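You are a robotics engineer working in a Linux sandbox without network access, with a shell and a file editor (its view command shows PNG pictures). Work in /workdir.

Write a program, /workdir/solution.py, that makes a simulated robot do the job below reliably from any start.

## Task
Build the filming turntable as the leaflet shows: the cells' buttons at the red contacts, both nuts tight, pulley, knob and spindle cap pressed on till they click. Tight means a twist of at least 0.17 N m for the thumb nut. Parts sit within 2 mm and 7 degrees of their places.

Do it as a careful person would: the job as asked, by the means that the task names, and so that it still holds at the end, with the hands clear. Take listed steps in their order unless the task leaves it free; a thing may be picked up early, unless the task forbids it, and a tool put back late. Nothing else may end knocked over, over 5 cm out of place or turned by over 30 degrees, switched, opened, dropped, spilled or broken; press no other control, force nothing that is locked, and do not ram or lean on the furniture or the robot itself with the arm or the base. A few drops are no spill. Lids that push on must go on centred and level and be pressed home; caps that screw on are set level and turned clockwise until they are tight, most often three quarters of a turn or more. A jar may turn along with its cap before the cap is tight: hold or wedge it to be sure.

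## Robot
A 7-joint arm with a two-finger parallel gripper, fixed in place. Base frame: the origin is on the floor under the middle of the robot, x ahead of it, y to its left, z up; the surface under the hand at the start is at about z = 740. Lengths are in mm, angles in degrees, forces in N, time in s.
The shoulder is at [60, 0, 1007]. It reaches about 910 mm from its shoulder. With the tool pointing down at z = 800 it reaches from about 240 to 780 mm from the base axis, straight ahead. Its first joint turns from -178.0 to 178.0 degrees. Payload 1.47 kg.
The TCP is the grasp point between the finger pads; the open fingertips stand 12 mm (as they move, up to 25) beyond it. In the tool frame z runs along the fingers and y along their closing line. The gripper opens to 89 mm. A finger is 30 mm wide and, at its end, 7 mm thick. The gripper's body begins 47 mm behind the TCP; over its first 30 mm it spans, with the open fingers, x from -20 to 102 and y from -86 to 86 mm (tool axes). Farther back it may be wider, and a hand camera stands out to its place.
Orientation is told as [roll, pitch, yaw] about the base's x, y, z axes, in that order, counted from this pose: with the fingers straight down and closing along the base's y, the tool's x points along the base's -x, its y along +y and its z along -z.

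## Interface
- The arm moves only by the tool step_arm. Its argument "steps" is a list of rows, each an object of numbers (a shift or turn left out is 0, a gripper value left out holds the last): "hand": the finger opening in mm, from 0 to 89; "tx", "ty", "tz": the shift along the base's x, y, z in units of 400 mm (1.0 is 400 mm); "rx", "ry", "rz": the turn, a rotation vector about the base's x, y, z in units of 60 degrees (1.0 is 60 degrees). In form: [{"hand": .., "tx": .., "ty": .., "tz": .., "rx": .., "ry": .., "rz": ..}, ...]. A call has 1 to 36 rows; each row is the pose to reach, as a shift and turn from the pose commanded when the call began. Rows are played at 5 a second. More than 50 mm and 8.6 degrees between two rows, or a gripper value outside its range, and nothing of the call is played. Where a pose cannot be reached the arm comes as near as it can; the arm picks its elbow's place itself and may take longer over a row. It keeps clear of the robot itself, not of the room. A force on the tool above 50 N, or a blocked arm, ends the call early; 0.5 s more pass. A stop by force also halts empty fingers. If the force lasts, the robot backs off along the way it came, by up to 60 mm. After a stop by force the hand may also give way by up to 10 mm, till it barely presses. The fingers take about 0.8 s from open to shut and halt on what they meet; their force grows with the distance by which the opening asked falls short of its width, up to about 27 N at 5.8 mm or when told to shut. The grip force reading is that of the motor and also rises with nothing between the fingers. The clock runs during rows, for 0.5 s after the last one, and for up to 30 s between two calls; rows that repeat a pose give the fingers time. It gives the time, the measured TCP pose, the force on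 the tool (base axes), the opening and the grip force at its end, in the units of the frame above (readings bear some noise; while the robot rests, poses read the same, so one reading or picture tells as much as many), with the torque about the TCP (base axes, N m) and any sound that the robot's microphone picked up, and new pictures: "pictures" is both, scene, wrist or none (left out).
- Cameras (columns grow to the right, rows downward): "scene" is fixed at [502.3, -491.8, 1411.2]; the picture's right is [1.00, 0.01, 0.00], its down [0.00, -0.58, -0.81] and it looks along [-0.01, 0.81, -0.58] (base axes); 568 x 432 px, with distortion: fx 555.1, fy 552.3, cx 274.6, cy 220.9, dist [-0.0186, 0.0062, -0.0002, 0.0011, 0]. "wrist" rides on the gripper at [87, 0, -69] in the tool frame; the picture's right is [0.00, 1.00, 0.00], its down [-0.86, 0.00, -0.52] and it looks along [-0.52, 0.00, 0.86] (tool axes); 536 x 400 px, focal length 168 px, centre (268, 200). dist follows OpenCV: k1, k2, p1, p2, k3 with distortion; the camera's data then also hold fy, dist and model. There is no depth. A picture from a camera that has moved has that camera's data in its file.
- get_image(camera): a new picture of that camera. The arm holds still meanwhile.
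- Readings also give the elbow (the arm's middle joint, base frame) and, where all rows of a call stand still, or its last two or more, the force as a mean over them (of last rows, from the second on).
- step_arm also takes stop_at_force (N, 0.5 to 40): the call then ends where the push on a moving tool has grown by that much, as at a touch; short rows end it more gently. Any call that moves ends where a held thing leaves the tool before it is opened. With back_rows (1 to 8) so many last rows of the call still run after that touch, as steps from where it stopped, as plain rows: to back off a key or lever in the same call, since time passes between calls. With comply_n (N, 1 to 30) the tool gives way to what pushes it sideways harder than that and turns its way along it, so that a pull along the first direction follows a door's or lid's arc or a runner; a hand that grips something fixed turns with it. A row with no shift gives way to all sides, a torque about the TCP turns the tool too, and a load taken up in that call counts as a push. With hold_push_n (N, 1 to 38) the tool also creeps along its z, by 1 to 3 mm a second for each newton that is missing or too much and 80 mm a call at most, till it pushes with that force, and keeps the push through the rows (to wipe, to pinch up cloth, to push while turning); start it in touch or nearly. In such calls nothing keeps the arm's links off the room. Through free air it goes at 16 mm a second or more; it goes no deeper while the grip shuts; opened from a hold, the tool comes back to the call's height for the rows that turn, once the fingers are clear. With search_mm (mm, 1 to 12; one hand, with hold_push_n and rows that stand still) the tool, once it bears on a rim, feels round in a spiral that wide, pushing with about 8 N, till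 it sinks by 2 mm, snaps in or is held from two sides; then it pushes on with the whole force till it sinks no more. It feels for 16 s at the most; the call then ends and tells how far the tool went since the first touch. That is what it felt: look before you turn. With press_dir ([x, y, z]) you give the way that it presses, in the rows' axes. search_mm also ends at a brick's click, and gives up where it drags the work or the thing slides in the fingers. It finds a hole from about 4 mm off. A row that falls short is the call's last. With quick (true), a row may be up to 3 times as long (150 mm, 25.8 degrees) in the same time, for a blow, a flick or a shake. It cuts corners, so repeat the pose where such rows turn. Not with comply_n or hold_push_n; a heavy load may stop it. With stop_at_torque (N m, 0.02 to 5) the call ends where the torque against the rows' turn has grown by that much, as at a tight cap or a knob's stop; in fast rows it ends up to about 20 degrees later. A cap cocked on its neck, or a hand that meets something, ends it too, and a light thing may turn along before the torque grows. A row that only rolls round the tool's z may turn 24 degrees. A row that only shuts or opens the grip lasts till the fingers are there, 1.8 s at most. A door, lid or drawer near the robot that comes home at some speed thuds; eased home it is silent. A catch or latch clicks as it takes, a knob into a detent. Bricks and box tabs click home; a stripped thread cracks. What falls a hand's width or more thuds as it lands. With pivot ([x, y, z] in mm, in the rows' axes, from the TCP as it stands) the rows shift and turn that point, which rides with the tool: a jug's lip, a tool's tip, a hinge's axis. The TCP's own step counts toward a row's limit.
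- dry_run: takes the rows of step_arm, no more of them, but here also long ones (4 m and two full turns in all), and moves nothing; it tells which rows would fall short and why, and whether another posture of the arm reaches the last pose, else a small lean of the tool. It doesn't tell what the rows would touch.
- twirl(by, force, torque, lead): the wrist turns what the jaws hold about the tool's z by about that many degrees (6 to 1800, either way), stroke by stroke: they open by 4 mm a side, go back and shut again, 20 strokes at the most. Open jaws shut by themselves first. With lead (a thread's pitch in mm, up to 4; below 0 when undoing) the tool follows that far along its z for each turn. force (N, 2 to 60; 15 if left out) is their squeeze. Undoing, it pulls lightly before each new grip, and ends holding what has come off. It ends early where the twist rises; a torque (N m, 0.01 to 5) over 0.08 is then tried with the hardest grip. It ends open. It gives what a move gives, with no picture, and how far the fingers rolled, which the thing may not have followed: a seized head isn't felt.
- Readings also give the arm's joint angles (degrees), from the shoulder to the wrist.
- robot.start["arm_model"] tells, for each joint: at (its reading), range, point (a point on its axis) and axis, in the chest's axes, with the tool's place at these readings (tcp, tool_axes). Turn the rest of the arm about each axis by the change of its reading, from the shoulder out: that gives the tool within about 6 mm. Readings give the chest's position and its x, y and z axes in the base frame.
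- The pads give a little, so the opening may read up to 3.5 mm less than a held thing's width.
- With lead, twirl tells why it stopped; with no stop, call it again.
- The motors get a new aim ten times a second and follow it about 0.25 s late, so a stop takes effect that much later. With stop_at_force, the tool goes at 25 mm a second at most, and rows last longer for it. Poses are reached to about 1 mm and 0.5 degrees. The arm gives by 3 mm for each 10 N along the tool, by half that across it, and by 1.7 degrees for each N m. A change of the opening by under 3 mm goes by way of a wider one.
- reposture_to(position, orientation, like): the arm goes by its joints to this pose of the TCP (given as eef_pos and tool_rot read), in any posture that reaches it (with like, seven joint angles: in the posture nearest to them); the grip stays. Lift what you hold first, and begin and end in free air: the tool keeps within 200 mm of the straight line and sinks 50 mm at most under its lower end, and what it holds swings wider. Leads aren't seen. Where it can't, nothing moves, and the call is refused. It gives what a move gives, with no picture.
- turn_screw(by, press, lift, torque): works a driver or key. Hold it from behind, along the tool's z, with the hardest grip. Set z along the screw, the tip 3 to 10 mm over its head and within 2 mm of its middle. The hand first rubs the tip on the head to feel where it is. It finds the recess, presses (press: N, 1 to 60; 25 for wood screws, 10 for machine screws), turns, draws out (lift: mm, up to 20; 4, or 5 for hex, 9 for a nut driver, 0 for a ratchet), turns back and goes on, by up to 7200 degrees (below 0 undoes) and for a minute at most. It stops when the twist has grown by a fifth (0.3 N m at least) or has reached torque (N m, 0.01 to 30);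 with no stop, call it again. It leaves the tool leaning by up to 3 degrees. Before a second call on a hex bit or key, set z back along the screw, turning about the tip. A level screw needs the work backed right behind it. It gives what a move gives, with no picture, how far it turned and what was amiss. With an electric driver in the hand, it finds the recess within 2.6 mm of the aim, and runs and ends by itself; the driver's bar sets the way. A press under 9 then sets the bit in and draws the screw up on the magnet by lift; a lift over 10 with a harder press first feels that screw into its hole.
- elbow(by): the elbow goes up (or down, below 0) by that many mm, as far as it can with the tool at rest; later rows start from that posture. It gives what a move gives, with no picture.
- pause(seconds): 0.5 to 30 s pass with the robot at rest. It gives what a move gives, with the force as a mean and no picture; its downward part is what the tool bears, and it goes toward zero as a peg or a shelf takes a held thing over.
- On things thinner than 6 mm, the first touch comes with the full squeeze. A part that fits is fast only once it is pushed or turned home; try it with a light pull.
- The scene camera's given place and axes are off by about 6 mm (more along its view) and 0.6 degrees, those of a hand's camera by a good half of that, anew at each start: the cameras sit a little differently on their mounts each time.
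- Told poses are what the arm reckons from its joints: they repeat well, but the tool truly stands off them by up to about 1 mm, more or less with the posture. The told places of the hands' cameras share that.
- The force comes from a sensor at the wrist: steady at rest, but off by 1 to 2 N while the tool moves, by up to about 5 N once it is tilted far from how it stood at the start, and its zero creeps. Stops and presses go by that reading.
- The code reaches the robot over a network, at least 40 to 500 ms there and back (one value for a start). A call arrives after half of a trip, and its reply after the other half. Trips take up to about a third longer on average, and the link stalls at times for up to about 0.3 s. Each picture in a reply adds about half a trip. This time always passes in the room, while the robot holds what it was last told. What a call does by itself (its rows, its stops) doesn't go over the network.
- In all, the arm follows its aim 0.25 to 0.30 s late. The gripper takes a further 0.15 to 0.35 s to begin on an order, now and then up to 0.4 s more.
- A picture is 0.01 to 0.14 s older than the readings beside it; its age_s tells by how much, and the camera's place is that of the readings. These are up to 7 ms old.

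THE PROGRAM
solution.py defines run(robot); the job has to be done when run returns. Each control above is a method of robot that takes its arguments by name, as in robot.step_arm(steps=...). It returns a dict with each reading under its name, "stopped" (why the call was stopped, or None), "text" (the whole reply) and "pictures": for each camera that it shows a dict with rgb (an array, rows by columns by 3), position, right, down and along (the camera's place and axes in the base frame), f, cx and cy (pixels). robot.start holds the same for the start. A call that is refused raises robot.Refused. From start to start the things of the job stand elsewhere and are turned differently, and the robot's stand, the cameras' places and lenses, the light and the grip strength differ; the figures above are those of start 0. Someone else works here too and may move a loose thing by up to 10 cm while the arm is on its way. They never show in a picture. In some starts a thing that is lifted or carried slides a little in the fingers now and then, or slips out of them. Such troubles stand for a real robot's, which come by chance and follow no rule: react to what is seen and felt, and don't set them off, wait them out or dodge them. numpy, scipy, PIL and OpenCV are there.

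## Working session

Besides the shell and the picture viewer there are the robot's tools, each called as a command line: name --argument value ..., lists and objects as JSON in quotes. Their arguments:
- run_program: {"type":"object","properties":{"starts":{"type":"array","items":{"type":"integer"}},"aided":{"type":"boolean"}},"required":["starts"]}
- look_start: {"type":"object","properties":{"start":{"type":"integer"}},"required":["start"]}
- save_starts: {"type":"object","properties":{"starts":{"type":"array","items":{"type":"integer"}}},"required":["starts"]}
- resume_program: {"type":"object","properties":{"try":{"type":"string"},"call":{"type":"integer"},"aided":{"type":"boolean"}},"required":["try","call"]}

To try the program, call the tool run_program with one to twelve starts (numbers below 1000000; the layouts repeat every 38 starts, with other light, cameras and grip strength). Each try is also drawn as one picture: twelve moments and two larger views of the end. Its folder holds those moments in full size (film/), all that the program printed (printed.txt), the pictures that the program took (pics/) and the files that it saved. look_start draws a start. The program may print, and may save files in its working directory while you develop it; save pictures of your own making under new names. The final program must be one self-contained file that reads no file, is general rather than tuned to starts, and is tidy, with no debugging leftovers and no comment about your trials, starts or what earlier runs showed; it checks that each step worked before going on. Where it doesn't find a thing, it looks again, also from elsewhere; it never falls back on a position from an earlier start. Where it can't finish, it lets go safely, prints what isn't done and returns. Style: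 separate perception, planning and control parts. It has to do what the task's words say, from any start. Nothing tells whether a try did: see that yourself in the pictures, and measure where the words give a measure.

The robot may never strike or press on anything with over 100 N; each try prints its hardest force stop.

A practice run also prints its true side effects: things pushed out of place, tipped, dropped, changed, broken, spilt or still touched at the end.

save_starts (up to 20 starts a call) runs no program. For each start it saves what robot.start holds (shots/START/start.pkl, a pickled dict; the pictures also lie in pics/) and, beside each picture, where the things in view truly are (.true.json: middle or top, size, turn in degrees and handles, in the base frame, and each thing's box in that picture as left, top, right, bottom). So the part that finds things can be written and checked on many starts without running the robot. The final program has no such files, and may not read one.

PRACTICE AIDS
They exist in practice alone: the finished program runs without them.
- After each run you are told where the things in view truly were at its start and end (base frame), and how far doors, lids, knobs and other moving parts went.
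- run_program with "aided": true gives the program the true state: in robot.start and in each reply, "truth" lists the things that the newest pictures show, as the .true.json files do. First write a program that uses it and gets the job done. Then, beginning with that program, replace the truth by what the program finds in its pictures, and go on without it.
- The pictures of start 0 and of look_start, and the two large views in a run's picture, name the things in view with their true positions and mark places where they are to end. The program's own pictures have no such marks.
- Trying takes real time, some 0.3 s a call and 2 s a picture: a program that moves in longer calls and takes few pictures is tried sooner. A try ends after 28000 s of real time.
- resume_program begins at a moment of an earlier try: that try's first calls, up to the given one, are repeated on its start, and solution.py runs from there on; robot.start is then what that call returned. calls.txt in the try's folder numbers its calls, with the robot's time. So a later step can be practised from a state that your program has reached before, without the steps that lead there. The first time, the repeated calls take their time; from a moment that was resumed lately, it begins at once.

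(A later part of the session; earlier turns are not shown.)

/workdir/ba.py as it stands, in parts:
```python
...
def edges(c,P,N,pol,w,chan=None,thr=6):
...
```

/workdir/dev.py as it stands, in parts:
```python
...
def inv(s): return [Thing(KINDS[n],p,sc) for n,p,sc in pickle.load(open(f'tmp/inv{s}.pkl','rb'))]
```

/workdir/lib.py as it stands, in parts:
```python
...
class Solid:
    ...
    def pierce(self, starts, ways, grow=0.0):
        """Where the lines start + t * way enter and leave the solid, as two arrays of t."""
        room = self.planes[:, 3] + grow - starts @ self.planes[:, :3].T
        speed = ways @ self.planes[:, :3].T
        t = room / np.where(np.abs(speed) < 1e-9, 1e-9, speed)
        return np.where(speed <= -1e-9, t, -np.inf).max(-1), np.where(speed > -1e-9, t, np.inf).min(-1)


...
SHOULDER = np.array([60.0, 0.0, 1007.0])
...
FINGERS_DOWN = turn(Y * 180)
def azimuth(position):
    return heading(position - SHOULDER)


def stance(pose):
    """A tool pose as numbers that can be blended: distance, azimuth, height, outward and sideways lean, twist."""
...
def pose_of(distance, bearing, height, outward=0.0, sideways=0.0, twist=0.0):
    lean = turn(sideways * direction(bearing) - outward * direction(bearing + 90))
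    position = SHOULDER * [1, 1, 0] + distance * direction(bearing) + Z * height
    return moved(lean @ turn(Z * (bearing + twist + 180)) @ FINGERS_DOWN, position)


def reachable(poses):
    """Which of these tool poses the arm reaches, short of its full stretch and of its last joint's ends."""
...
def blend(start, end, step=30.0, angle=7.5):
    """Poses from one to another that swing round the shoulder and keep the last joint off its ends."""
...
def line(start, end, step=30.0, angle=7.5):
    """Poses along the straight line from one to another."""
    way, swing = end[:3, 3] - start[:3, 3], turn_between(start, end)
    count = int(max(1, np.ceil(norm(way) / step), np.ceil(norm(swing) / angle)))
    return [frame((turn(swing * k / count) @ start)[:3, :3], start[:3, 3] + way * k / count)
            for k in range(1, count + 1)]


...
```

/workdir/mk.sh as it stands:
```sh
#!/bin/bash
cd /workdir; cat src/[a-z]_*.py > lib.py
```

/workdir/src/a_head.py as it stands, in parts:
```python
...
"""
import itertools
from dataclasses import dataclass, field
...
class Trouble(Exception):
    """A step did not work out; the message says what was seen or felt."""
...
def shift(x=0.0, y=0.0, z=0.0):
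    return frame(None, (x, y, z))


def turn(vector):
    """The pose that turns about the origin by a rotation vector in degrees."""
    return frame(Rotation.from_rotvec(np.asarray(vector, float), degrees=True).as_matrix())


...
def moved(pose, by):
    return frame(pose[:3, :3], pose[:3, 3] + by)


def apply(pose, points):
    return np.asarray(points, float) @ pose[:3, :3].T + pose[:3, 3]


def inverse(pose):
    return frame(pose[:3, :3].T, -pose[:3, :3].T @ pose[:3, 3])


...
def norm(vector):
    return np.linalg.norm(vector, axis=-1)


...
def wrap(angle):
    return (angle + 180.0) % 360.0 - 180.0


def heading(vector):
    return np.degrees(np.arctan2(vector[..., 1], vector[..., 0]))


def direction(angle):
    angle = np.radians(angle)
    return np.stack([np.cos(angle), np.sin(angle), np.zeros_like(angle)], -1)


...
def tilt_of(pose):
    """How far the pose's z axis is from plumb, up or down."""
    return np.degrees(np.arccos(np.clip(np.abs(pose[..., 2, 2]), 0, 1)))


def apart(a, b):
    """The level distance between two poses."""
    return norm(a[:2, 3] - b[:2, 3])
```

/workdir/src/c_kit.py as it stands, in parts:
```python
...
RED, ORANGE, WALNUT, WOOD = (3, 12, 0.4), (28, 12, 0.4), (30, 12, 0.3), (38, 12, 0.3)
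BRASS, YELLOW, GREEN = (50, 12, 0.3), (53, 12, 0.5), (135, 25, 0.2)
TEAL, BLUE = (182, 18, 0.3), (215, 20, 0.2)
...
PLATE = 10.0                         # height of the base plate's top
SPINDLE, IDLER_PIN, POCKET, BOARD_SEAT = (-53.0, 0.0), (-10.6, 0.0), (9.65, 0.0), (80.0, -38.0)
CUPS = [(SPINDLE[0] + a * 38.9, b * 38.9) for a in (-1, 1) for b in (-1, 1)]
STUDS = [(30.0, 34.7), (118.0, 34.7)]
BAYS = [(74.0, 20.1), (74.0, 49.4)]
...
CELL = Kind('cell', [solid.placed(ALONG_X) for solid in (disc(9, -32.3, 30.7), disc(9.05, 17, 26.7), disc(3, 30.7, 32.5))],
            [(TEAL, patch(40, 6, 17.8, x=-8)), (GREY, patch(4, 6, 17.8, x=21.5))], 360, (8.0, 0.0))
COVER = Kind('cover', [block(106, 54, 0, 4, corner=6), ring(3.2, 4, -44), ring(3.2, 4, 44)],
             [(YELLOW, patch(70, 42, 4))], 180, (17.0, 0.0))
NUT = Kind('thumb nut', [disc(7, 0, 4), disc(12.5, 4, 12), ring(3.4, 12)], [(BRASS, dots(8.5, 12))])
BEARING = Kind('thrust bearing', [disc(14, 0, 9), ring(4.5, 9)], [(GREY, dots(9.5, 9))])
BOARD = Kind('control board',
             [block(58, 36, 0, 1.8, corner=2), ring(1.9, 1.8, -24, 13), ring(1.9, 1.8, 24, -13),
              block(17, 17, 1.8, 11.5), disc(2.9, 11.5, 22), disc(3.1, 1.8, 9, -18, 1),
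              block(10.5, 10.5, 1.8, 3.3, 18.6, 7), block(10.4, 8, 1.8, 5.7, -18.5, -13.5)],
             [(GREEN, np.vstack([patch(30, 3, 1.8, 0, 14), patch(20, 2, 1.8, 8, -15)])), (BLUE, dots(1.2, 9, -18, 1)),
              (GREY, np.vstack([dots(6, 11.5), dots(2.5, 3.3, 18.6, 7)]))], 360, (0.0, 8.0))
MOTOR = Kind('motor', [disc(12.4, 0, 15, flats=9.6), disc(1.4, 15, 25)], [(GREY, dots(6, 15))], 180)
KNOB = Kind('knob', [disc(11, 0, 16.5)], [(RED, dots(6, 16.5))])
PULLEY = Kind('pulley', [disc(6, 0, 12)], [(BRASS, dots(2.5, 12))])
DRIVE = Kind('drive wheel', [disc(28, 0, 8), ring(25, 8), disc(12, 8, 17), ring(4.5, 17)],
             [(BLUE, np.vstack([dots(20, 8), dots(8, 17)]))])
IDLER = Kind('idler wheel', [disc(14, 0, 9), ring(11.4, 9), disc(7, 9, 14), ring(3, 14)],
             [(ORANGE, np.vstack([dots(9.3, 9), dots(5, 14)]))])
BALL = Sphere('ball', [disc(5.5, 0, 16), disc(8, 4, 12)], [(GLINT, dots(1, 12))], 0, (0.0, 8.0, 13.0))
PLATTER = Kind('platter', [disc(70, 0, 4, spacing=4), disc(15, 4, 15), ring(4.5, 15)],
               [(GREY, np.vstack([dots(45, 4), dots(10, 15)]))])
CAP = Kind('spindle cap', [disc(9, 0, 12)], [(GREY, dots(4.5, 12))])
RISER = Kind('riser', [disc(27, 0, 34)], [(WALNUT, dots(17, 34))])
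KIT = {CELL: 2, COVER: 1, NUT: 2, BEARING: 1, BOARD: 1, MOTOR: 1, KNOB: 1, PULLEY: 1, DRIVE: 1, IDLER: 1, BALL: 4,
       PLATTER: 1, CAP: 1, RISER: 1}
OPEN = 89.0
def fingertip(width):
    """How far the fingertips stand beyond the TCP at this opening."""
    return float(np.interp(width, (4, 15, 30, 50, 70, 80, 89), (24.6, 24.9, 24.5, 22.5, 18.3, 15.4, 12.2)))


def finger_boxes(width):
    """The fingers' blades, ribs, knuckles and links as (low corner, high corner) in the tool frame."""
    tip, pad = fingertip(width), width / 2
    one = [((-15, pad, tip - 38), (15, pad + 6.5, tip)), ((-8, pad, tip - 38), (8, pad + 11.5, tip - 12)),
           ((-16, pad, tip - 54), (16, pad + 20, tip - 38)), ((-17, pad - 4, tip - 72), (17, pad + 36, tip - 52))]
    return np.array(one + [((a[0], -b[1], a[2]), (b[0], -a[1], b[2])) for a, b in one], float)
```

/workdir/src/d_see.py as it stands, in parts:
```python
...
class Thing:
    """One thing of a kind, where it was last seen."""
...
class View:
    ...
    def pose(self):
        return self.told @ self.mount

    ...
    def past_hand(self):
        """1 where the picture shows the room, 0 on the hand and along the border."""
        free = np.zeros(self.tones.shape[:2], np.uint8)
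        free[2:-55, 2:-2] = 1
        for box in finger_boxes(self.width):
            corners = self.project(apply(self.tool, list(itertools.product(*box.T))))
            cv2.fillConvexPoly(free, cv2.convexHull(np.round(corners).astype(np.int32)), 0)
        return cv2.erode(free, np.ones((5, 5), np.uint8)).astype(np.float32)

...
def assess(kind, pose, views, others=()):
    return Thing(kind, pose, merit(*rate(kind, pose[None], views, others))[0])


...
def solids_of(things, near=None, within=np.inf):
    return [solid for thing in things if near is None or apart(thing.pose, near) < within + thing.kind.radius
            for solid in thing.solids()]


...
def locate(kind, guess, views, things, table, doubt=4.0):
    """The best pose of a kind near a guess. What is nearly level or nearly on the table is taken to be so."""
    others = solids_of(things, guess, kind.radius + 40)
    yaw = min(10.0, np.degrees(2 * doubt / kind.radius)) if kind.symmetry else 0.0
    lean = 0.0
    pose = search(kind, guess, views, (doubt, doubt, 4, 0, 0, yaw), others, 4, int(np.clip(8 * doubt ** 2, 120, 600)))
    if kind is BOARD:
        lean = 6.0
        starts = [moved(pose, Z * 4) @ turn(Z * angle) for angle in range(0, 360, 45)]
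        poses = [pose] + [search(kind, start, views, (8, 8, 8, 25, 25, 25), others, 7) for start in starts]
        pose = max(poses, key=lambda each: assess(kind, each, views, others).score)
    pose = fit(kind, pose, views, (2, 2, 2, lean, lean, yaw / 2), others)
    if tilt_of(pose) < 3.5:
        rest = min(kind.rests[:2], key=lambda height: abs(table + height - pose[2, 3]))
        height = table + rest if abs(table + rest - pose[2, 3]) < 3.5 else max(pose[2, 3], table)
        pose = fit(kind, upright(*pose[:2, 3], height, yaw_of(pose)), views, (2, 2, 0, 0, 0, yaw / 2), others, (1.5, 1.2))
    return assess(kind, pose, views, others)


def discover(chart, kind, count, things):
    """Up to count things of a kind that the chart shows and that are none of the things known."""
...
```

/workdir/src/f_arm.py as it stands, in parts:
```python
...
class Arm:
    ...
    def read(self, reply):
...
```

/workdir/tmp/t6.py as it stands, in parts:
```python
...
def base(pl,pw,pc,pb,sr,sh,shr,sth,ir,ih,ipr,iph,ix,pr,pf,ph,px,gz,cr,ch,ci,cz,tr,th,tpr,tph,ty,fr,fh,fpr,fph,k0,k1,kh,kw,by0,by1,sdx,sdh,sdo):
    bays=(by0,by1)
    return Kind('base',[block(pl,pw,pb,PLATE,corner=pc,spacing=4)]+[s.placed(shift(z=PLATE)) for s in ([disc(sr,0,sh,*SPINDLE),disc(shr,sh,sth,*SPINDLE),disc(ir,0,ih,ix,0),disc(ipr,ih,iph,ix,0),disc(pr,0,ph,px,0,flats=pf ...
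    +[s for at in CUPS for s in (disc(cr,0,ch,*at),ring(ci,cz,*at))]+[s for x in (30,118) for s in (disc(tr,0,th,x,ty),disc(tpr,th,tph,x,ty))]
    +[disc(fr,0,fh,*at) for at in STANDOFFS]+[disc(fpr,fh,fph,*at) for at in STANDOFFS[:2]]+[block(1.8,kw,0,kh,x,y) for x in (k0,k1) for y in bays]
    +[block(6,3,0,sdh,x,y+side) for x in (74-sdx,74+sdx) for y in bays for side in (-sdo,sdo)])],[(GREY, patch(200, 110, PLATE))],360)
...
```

View /workdir/tmp/a.png

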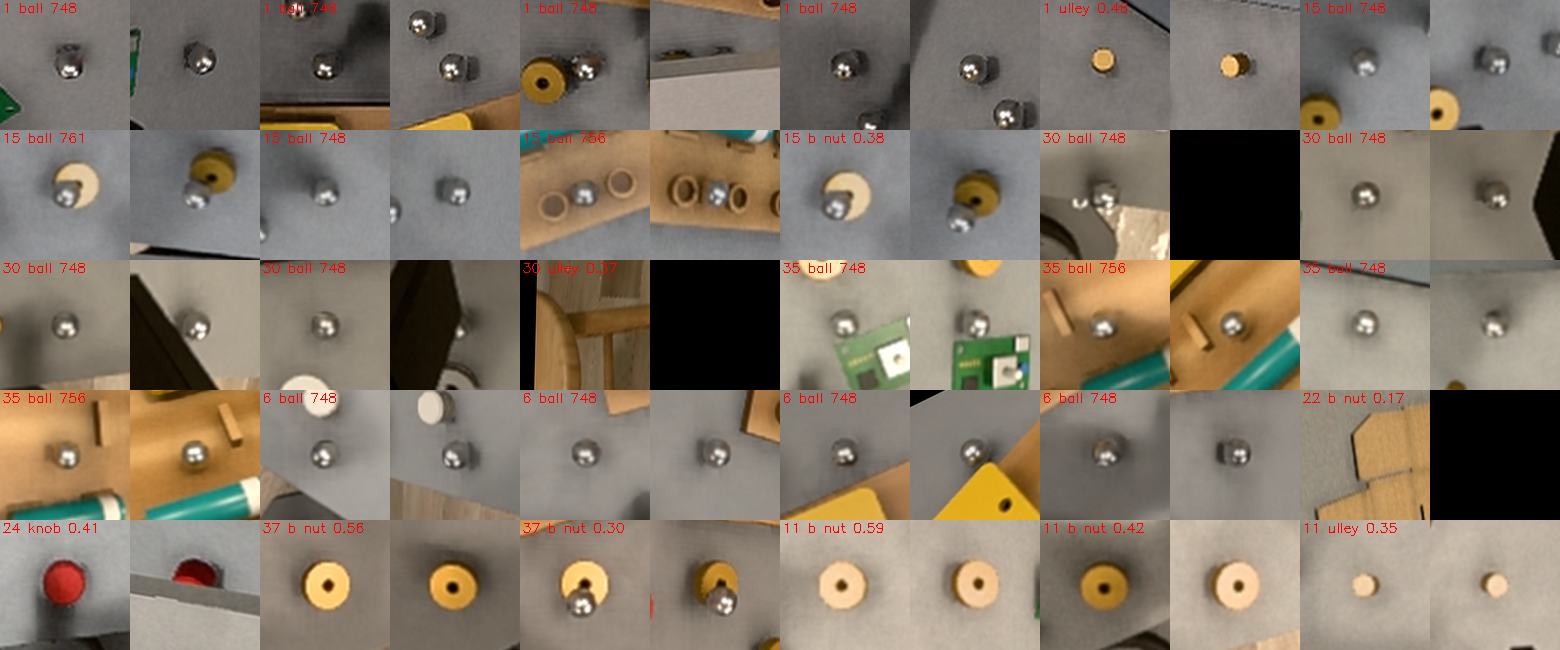

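```bash
cd /workdir; python3 - <<'E'
s=open('src/d_see.py').read()
s=s.replace("free[2:-55, 2:-2] = 1","free[2:-78, 2:-2] = 1")
s=s.replace('''    return assess(kind, pose, views, others)


def discover(''','''    thing = assess(kind, pose, views, others)
    thing.score *= min(1.0, 0.3 + 0.35 * len(views))
    return thing


def discover(''')
open('src/d_see.py','w').write(s)
s=open('src/c_kit.py').read()
s=s.replace("BRASS, YELLOW, GREEN = (50, 12, 0.3)","BRASS, YELLOW, GREEN = (47, 17, 0.22)")
s+='''

def skin(boxes, spacing):
    """Points all over the faces of some boxes."""
    points = []
    for low, high in np.array(boxes, float):
        axes = [np.linspace(a, b, int(np.ceil((b - a) / spacing)) + 1) for a, b in zip(low, high)]
        grid = np.stack(np.meshgrid(*axes), -1).reshape(-1, 3)
        points.append(grid[((grid == low) | (grid == high)).any(1)])
    return np.concatenate(points)


def finger_points(width):
    boxes = finger_boxes(width)
    points = np.concatenate([skin(boxes[[0, 1, 4, 5]], 3.4), skin(boxes[[2, 6]], 5.5)])
    return points[points[:, 2] > fingertip(width) - 44]


def body_points(width):
    """The hand behind its fingers, the camera and the wrist, all drawn a little too large."""
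    links = width / 2 + 44
    return np.concatenate([skin([((-20, -links, -80), (20, links, fingertip(width) - 52))], 14),
                           skin([((-24, -55, -85), (107, 55, -44))], 16),
                           skin([((-62, -68, -150), (112, 68, -85)), ((-58, -58, -300), (58, 58, -150))], 35)])


@dataclass
class Hold:
    """Where the pads may close on a kind: a band up its z axis, of that width along the given directions."""
    low: float
    high: float
    width: float
    yaws: tuple = (0,)
    slide: tuple = (0, -5, 5, -9, 9)  # where along the pads the band may lie
    rolls: tuple = (0,)               # how far the closing line may slope
    least: float = 3.5                # the shortest length of the band that the pads must cover


HOLDS = {
    CELL: [Hold(6.5, 11.5, 18, (0, 180), (0, -4, 4), least=4.5)],
    COVER: [Hold(0, 4, 54, (0, 180), (0, -10, 10), (0, -4, 4, -7, 7, -10, 10), 2.5)],
    NUT: [Hold(4, 12, 25)],
    BEARING: [Hold(0, 9, 28)],
    BOARD: [Hold(2, 11.5, 17, (0, 90, 180, 270), (0, -4, 4)),
            Hold(12, 21, 5.8, tuple(range(0, 360, 30)), (0, -6, 6), least=5)],
    MOTOR: [Hold(0, 15, 24.8), Hold(0, 15, 19.2, (90,))],
    KNOB: [Hold(0, 16.5, 22)],
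    PULLEY: [Hold(0, 12, 12)],
    DRIVE: [Hold(8, 17, 24), Hold(0, 8, 56)],
    IDLER: [Hold(0, 9, 28), Hold(9, 14, 14, least=3)],
    BALL: [Hold(5, 11, 16, least=5.5)],
    PLATTER: [Hold(4, 15, 30)],
    CAP: [Hold(0, 12, 18)],
    RISER: [Hold(10, 34, 54)],
}
'''
open('src/c_kit.py','w').write(s)
E
cat > src/f_plan.py <<'E'


# ======================================================================================================================
# Planning: clearance, grips, viewpoints and paths
# ======================================================================================================================

class Relief:
    """The heights of all things round a place. What is above them can be reached straight from above."""

    def __init__(self, things, floor, middle, half=260.0, cell=1.0):
        self.corner, self.cell = middle[:2] - half, cell
        size = int(2 * half / cell) + 1
        self.heights = np.full((size, size), floor, np.float32)
        for solid in solids_of(things):
            low = np.clip(self.index(solid.edges[:, 0].min(0)) - 1, 0, size)
            high = np.clip(self.index(solid.edges[:, 0].max(0)) + 2, 0, size)
            if len(solid.planes) and (high > low).all():
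                cells = np.stack(np.meshgrid(*map(np.arange, low, high), 0, indexing='ij'), -1)[:, :, 0]
                bottom, top = solid.pierce(cells * cell + np.append(self.corner, 0), Z)
                part = self.heights[low[0]:high[0], low[1]:high[1]]
                part[:] = np.where(bottom < top, np.maximum(part, top), part)
        self.widened = {}

    def index(self, points):
        return np.rint((points[..., :2] - self.corner) / self.cell).astype(int)

    def gap(self, poses, points, margin):
        """For each pose, the least height of its points over anything within the margin of them."""
        if margin not in self.widened:
            steps = np.arange(-int(margin / self.cell), int(margin / self.cell) + 1) * self.cell
            self.widened[margin] = cv2.dilate(self.heights, np.uint8(np.hypot(*np.meshgrid(steps, steps)) <= margin))
        gaps = [np.zeros(0)]
        for first in range(0, len(poses), 400):
            some = poses[first:first + 400]
            placed = points @ some[:, :3, :3].transpose(0, 2, 1) + some[:, None, :3, 3]
            cells = np.clip(self.index(placed), 0, len(self.heights) - 1)
            gaps.append((placed[..., 2] - self.widened[margin][cells[..., 0], cells[..., 1]]).min(1))
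        return np.concatenate(gaps)


def twists(poses):
    """How far the camera is turned from facing away from the shoulder."""
    return np.abs(wrap(heading(poses[..., :3, 0]) - azimuth(poses[..., :3, 3])))


def raised(poses, by):
    return shift(z=by) @ poses


@dataclass
class Grip:
    """A tool pose in a thing's frame, the width held and a cost that grows as the hold gets worse."""
    tool: np.ndarray
    width: float
    cost: float
    rank: int


@functools.cache
def grips(kind):
    """All the ways to hold a kind in which the pads cover enough of it and the fingers touch nothing else of it."""
    own = Relief([Thing(kind, np.eye(4))], -100.0, np.zeros(3), 110.0, 0.5)
    found = []
    for rank, hold in enumerate(HOLDS[kind]):
        band, tip = np.linspace(hold.low, hold.high, 21)[:, None] * Z, fingertip(hold.width)
        depths = np.unique(np.round(np.linspace(hold.least + 0.5, hold.high - hold.low + 2, 5)))
        tried = []
        for yaw, pitch, roll, slide, depth in itertools.product(
                hold.yaws, (0, -8, 8, -16, 16, -24, 24, -32, 32, -40, 40), hold.rolls, hold.slide, depths):
            sunk = depth + hold.width / 2 * np.sin(np.radians(abs(roll)))
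            tool = (shift(z=hold.high) @ turn(Z * yaw) @ turn(X * roll) @ turn(Y * pitch) @ FINGERS_DOWN
                    @ shift(-slide, 0, sunk - tip))
            sides = [apply(inverse(tool), band + direction(yaw + 90.0) * side * hold.width / 2) for side in (-1, 1)]
            covered = min(np.mean((np.abs(side[:, 0]) < 13.5) & (side[:, 2] < tip - 0.5)) for side in sides)
            if covered * (hold.high - hold.low) >= hold.least:
                cost = 3 * (1 - covered) + abs(pitch) / 8 + abs(roll) / 3 + abs(slide) / 10 + 3 * rank
                tried.append(Grip(tool, hold.width, cost, rank))
        clear = own.gap(np.array([grip.tool for grip in tried]), finger_points(hold.width + 2.5), 0.5) > 0.9
        found += [grip for grip, fine in zip(tried, clear) if fine]
    return found


def likenesses(kind):
    """The turns that bring a kind onto itself."""
    if kind is CELL:
        return np.array([shift(z=9) @ turn(X * roll) @ shift(z=-9) for roll in range(-24, 25, 4)])
    return np.array([turn(Z * yaw) for yaw in range(0, 360, kind.symmetry or 15)])


def hand_costs(tools, widths, relief, spare, lift):
    """What it costs to have the fingers at these poses, shut and open by the spare width; inf where they can't be."""
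    costs = np.where(reachable(tools) & reachable(raised(tools, lift)), tilt_of(tools) / 12 + twists(tools) / 200, np.inf)
    for width in np.unique(widths):
        fingers = np.concatenate([finger_points(width), finger_points(width + spare)])
        for points, margin, above, penalty in ((fingers, 1.0, 0.9, np.inf), (body_points(width + spare), 8.0, 4.0, np.inf),
                                               (fingers, 2.3, 0.9, 2.5), (fingers, 4.5, 0.9, 1.0), (fingers, 1.0, 1.9, 0.8)):
            some = np.flatnonzero(np.isfinite(costs) & (widths == width))
            costs[some[relief.gap(tools[some], points, margin) < above]] += penalty
    return costs


def best_tools(kind, pose, options, relief, spare, lift):
    """For each grip, the cheapest tool pose that holds a kind so at this pose, and its cost."""
    turns = likenesses(kind)
    tools = pose @ turns[None] @ np.array([grip.tool for grip in options])[:, None]
    widths = np.repeat([grip.width for grip in options], len(turns))
    costs = hand_costs(tools.reshape(-1, 4, 4), widths, relief, spare, lift).reshape(len(options), -1)
    return tools[np.arange(len(options)), costs.argmin(1)], costs.min(1)


PICK_SPARE, RELEASE_SPARE = 8.0, 4.5


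@dataclass
class Transfer:
    """How a thing is taken and put: the tool's poses in its frame where it lies and where it goes."""
    take: np.ndarray
    put: np.ndarray
    width: float
    cost: float


def plan_transfer(thing, goal, others, table, exact=True):
    """The best grip that suits both where a thing lies and its goal, or None. Only first-rate holds are exact."""
    here, there = Relief(others, table, thing.position), Relief(others, table, goal[:3, 3])
    options = sorted((grip for grip in grips(thing.kind) if not (exact and thing.kind is BOARD and grip.rank)),
                     key=lambda grip: grip.cost)
    best = None
    for first in range(0, len(options), 40):
        some = options[first:first + 40]
        if best and best.cost < some[0].cost + 1:
            break
        takes, take_costs = best_tools(thing.kind, thing.pose, some, here, PICK_SPARE, 45.0)
        if np.isfinite(take_costs).any():
            puts, put_costs = best_tools(thing.kind, goal, some, there, RELEASE_SPARE, 45.0)
            costs = take_costs + put_costs + [grip.cost for grip in some]
            k = costs.argmin()
            if costs[k] < (best.cost if best else np.inf):
                best = Transfer(inverse(thing.pose) @ takes[k], inverse(goal) @ puts[k], some[k].width, costs[k])
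    return best


def within_reach(pose):
    """The pose, drawn in toward the shoulder as far as need be."""
    inward = -direction(azimuth(pose[:3, 3]))
    return next((moved(pose, inward * by) for by in range(0, 150, 3) if reachable(moved(pose, inward * by))), pose)


def route(start, end, things, table, width, load=np.zeros((0, 3))):
    """Poses from start to end: straight up, across above all things and straight down."""
    relief = Relief(things, table + 22, (start[:3, 3] + end[:3, 3]) / 2, apart(start, end) / 2 + 450, 3.0)
    points = np.concatenate([finger_points(width)[::3], body_points(width), load])
    across = np.array([start] + blend(start, end, 8.0, 4.0))
    height = max((across[:, 2, 3] + 10 - relief.gap(across, points, 9.0)).max(), min(start[2, 3], end[2, 3]))
    first, last = (within_reach(raised(pose, max(0.0, height - pose[2, 3]))) for pose in (start, end))
    middle = [within_reach(pose) for pose in blend(first, last, 42.0)]
    return line(start, first) * (first[2, 3] > start[2, 3] + 1) + middle + line(last, end)


def viewpoint(target, things, table, camera, start, height=135.0, aside=(0.0, 0.0)):
    """A free tool pose, not far from the start, from which the camera looks down on the target."""
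    relief = Relief(things, table + 22, target, 400.0, 3.0)
    bearing = azimuth(target)
    poses, costs = [], []
    for lean, twist, up, back in itertools.product((0, 12, 24, 36), range(-120, 121, 30), (0, 25, 55, 90), (0, 35, 70, 110)):
        tool = pose_of(0.0, bearing, 0.0, lean, 0.0, twist)
        eye = target + direction(bearing) * (aside[0] - back) + direction(bearing + 90) * aside[1] + Z * (height + up)
        tool = moved(tool, eye - (tool @ camera)[:3, 3])
        x, y, z = apply(inverse(tool @ camera), target)
        if abs(x) < 0.9 * z and -0.85 * z < y < 0.05 * z:
            poses.append(tool)
            costs.append(up / 25 + back / 25 + lean / 30 + abs(twist - stance(start)[5]) / 150)
    poses = np.array(poses)
    fine = reachable(poses) & (relief.gap(poses, np.concatenate([finger_points(OPEN), body_points(OPEN)]), 9.0) > 8)
    if not fine.any():
        raise Trouble('there is no room to look at a place')
    return poses[np.argmin(np.where(fine, costs, np.inf))]
E
sed -i 's/^import itertools/import functools\nimport itertools/' src/a_head.py; mv src/f_arm.py src/g_arm.py
cat >> src/c_kit.py <<'E'


@dataclass
class Seat:
    """Where a kind belongs, in the base's frame, and how far above that it can first touch something."""
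    kind: Kind
    pose: np.ndarray
    entry: float


def seat(kind, at, height, entry):
    return Seat(kind, shift(*at, PLATE + height), entry)


SEATS = ([seat(CELL, at, 3, 13) for at in BAYS] + [seat(COVER, (74, 34.7), 25, 12)]
         + [seat(NUT, at, 29, 8) for at in STUDS]
         + [seat(BEARING, SPINDLE, 8, 48.5), seat(BOARD, BOARD_SEAT, 7.7, 7), seat(MOTOR, POCKET, 0.5, 5),
            seat(KNOB, BOARD_SEAT, 20, 10), seat(PULLEY, POCKET, 16.5, 9),
            seat(DRIVE, SPINDLE, 17, 39.5), seat(IDLER, IDLER_PIN, 17, 15.5)]
         + [seat(BALL, at, 18, 5) for at in CUPS]
         + [seat(PLATTER, SPINDLE, 34, 22.5), seat(CAP, SPINDLE, 49.5, 7), seat(RISER, SPINDLE, 38, 24)])
E
./mk.sh; cat > tmp/t8.py <<'E'
from dev import *
import sys
t0=time.time(); print({k.name[-5:]:len(grips(k)) for k in KIT},time.time()-t0)
for s in map(int,sys.argv[1:]):
    things=inv(s); base=things[0]; o=[]; t0=time.time(); placed=[]
    for st in SEATS:
        c=[t for t in things if t.kind is st.kind and t not in placed]
        if not c: continue
        t=c[0]; goal=base.pose@st.pose; p=plan_transfer(t,goal,[x for x in things if x is not t],740)
        o.append('%s %s'%(st.kind.name.split()[0][:4],'NONE r%d'%norm((t.position-SHOULDER)[:2]) if p is None else '%.1f/%d/%d'%(p.cost,tilt_of(t.pose@p.take),tilt_of(goal@p.put))))
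        t.pose=goal; placed.append(t)
    print(s,'|'.join(o),'%ds'%(time.time()-t0),flush=True)
E
export OMP_NUM_THREADS=1 OPENBLAS_NUM_THREADS=1; python3 -m tmp.t8 6 0 8 9  > tmp/o1 2>&1 & python3 -m tmp.t8 24 21 30 10 > tmp/o2 2>&1; wait; cat tmp/o1 tmp/o2
```

```text
{'cell': 192, 'cover': 602, 'b nut': 260, 'aring': 260, 'board': 322, 'motor': 550, 'knob': 275, 'ulley': 260, 'wheel': 265, 'ball': 150, 'atter': 85, 'e cap': 260, 'riser': 260} 1.2668766975402832
6 cell NONE r522|cell NONE r491|cove 0.8/0/0|thum 0.0/0/0|thum 0.0/0/0|thru 1.2/0/0|cont 2.5/0/0|moto 4.4/0/0|knob 1.2/0/0|pull 3.2/0/0|driv 0.6/0/0|idle 2.5/0/0|ball NONE r404|ball NONE r669|ball NONE r602|ball NONE r562|plat 1.0/0/0|spin 0.9/0/0|rise 0.0/0/0 11s
0 cell NONE r678|cell NONE r637|cove 8.6/16/16|thum 0.0/0/0|thum 0.0/0/0|thru 1.2/0/0|cont NONE r842|moto 4.2/0/0|knob 1.2/0/0|pull 3.2/0/0|driv 0.6/0/0|idle 2.5/0/0|ball NONE r748|ball NONE r574|ball NONE r777|ball NONE r732|plat 6.2/15/15|spin 0.9/0/0|rise 0.1/0/0 13s
8 cell NONE r640|cell NONE r611|cove NONE r727|thum 2.7/8/8|thum 2.7/7/8|thru 2.1/0/0|cont NONE r832|moto 4.4/0/0|knob 1.1/0/0|pull 3.2/0/0|driv 1.5/0/0|idle 2.6/0/0|ball NONE r749|ball NONE r532|ball NONE r713|ball NONE r663|plat 3.4/8/7|spin 3.9/8/7|rise 2.4/8/7 12s
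9 cell NONE r702|cell NONE r663|cove NONE r779|thum 0.9/0/0|thum 2.7/7/8|thru 1.2/0/0|cont NONE r808|moto 4.5/0/0|knob 1.2/0/0|pull 3.2/0/0|driv 0.6/0/0|idle 2.6/0/0|ball NONE r751|ball NONE r735|ball NONE r776|ball NONE r800|plat 11.0/31/32|spin 0.9/0/0|rise 0.1/0/0 10s
{'cell': 192, 'cover': 602, 'b nut': 260, 'aring': 260, 'board': 322, 'motor': 550, 'knob': 275, 'ulley': 260, 'wheel': 265, 'ball': 150, 'atter': 85, 'e cap': 260, 'riser': 260} 1.3941848278045654
24 cell NONE r607|cell NONE r556|cove 0.7/0/0|thum 0.1/0/0|thum NONE r418|thru 1.1/0/0|cont 5.3/32/0|moto 4.2/0/0|knob 1.2/0/0|pull 3.2/0/0|driv 0.6/0/0|idle 3.0/0/0|ball NONE r414|ball NONE r436|ball NONE r338|ball NONE r713|plat 1.0/0/0|spin 0.9/0/0|rise 0.0/0/0 12s
21 cell NONE r657|cell NONE r638|cove NONE r752|thum 0.1/0/0|thum 0.0/0/0|thru 1.2/0/0|cont 2.7/0/0|moto NONE r768|knob 1.2/0/0|pull 3.2/0/0|driv 8.9/23/24|idle 2.6/0/0|ball NONE r682|ball NONE r629|ball NONE r527|ball NONE r667|plat 4.7/8/8|spin 0.9/0/0|rise 0.0/0/0 14s
30 cell NONE r741|cell NONE r702|cove NONE r818|thum 2.7/8/7|thum 5.5/15/15|thru 1.2/0/0|cont 2.3/0/0|moto 4.3/0/0|knob 1.2/0/0|pull NONE r891|driv 0.6/0/0|idle 3.0/0/0|ball NONE r811|ball NONE r772|ball NONE r767|ball NONE r945|plat 1.9/0/0|spin 0.9/0/0|rise 0.0/0/0 11s
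10 cell NONE r684|cell NONE r624|cove 2.9/8/8|thum 0.0/0/0|thum 0.0/0/0|thru 1.2/0/0|cont 5.6/37/0|moto 4.0/0/0|knob 1.2/0/0|pull 3.1/0/0|driv 0.6/0/0|idle 2.5/0/0|ball NONE r817|ball NONE r830|ball NONE r838|ball NONE r844|plat 1.0/0/0|spin 0.9/0/0|rise 0.0/0/0 9s
```

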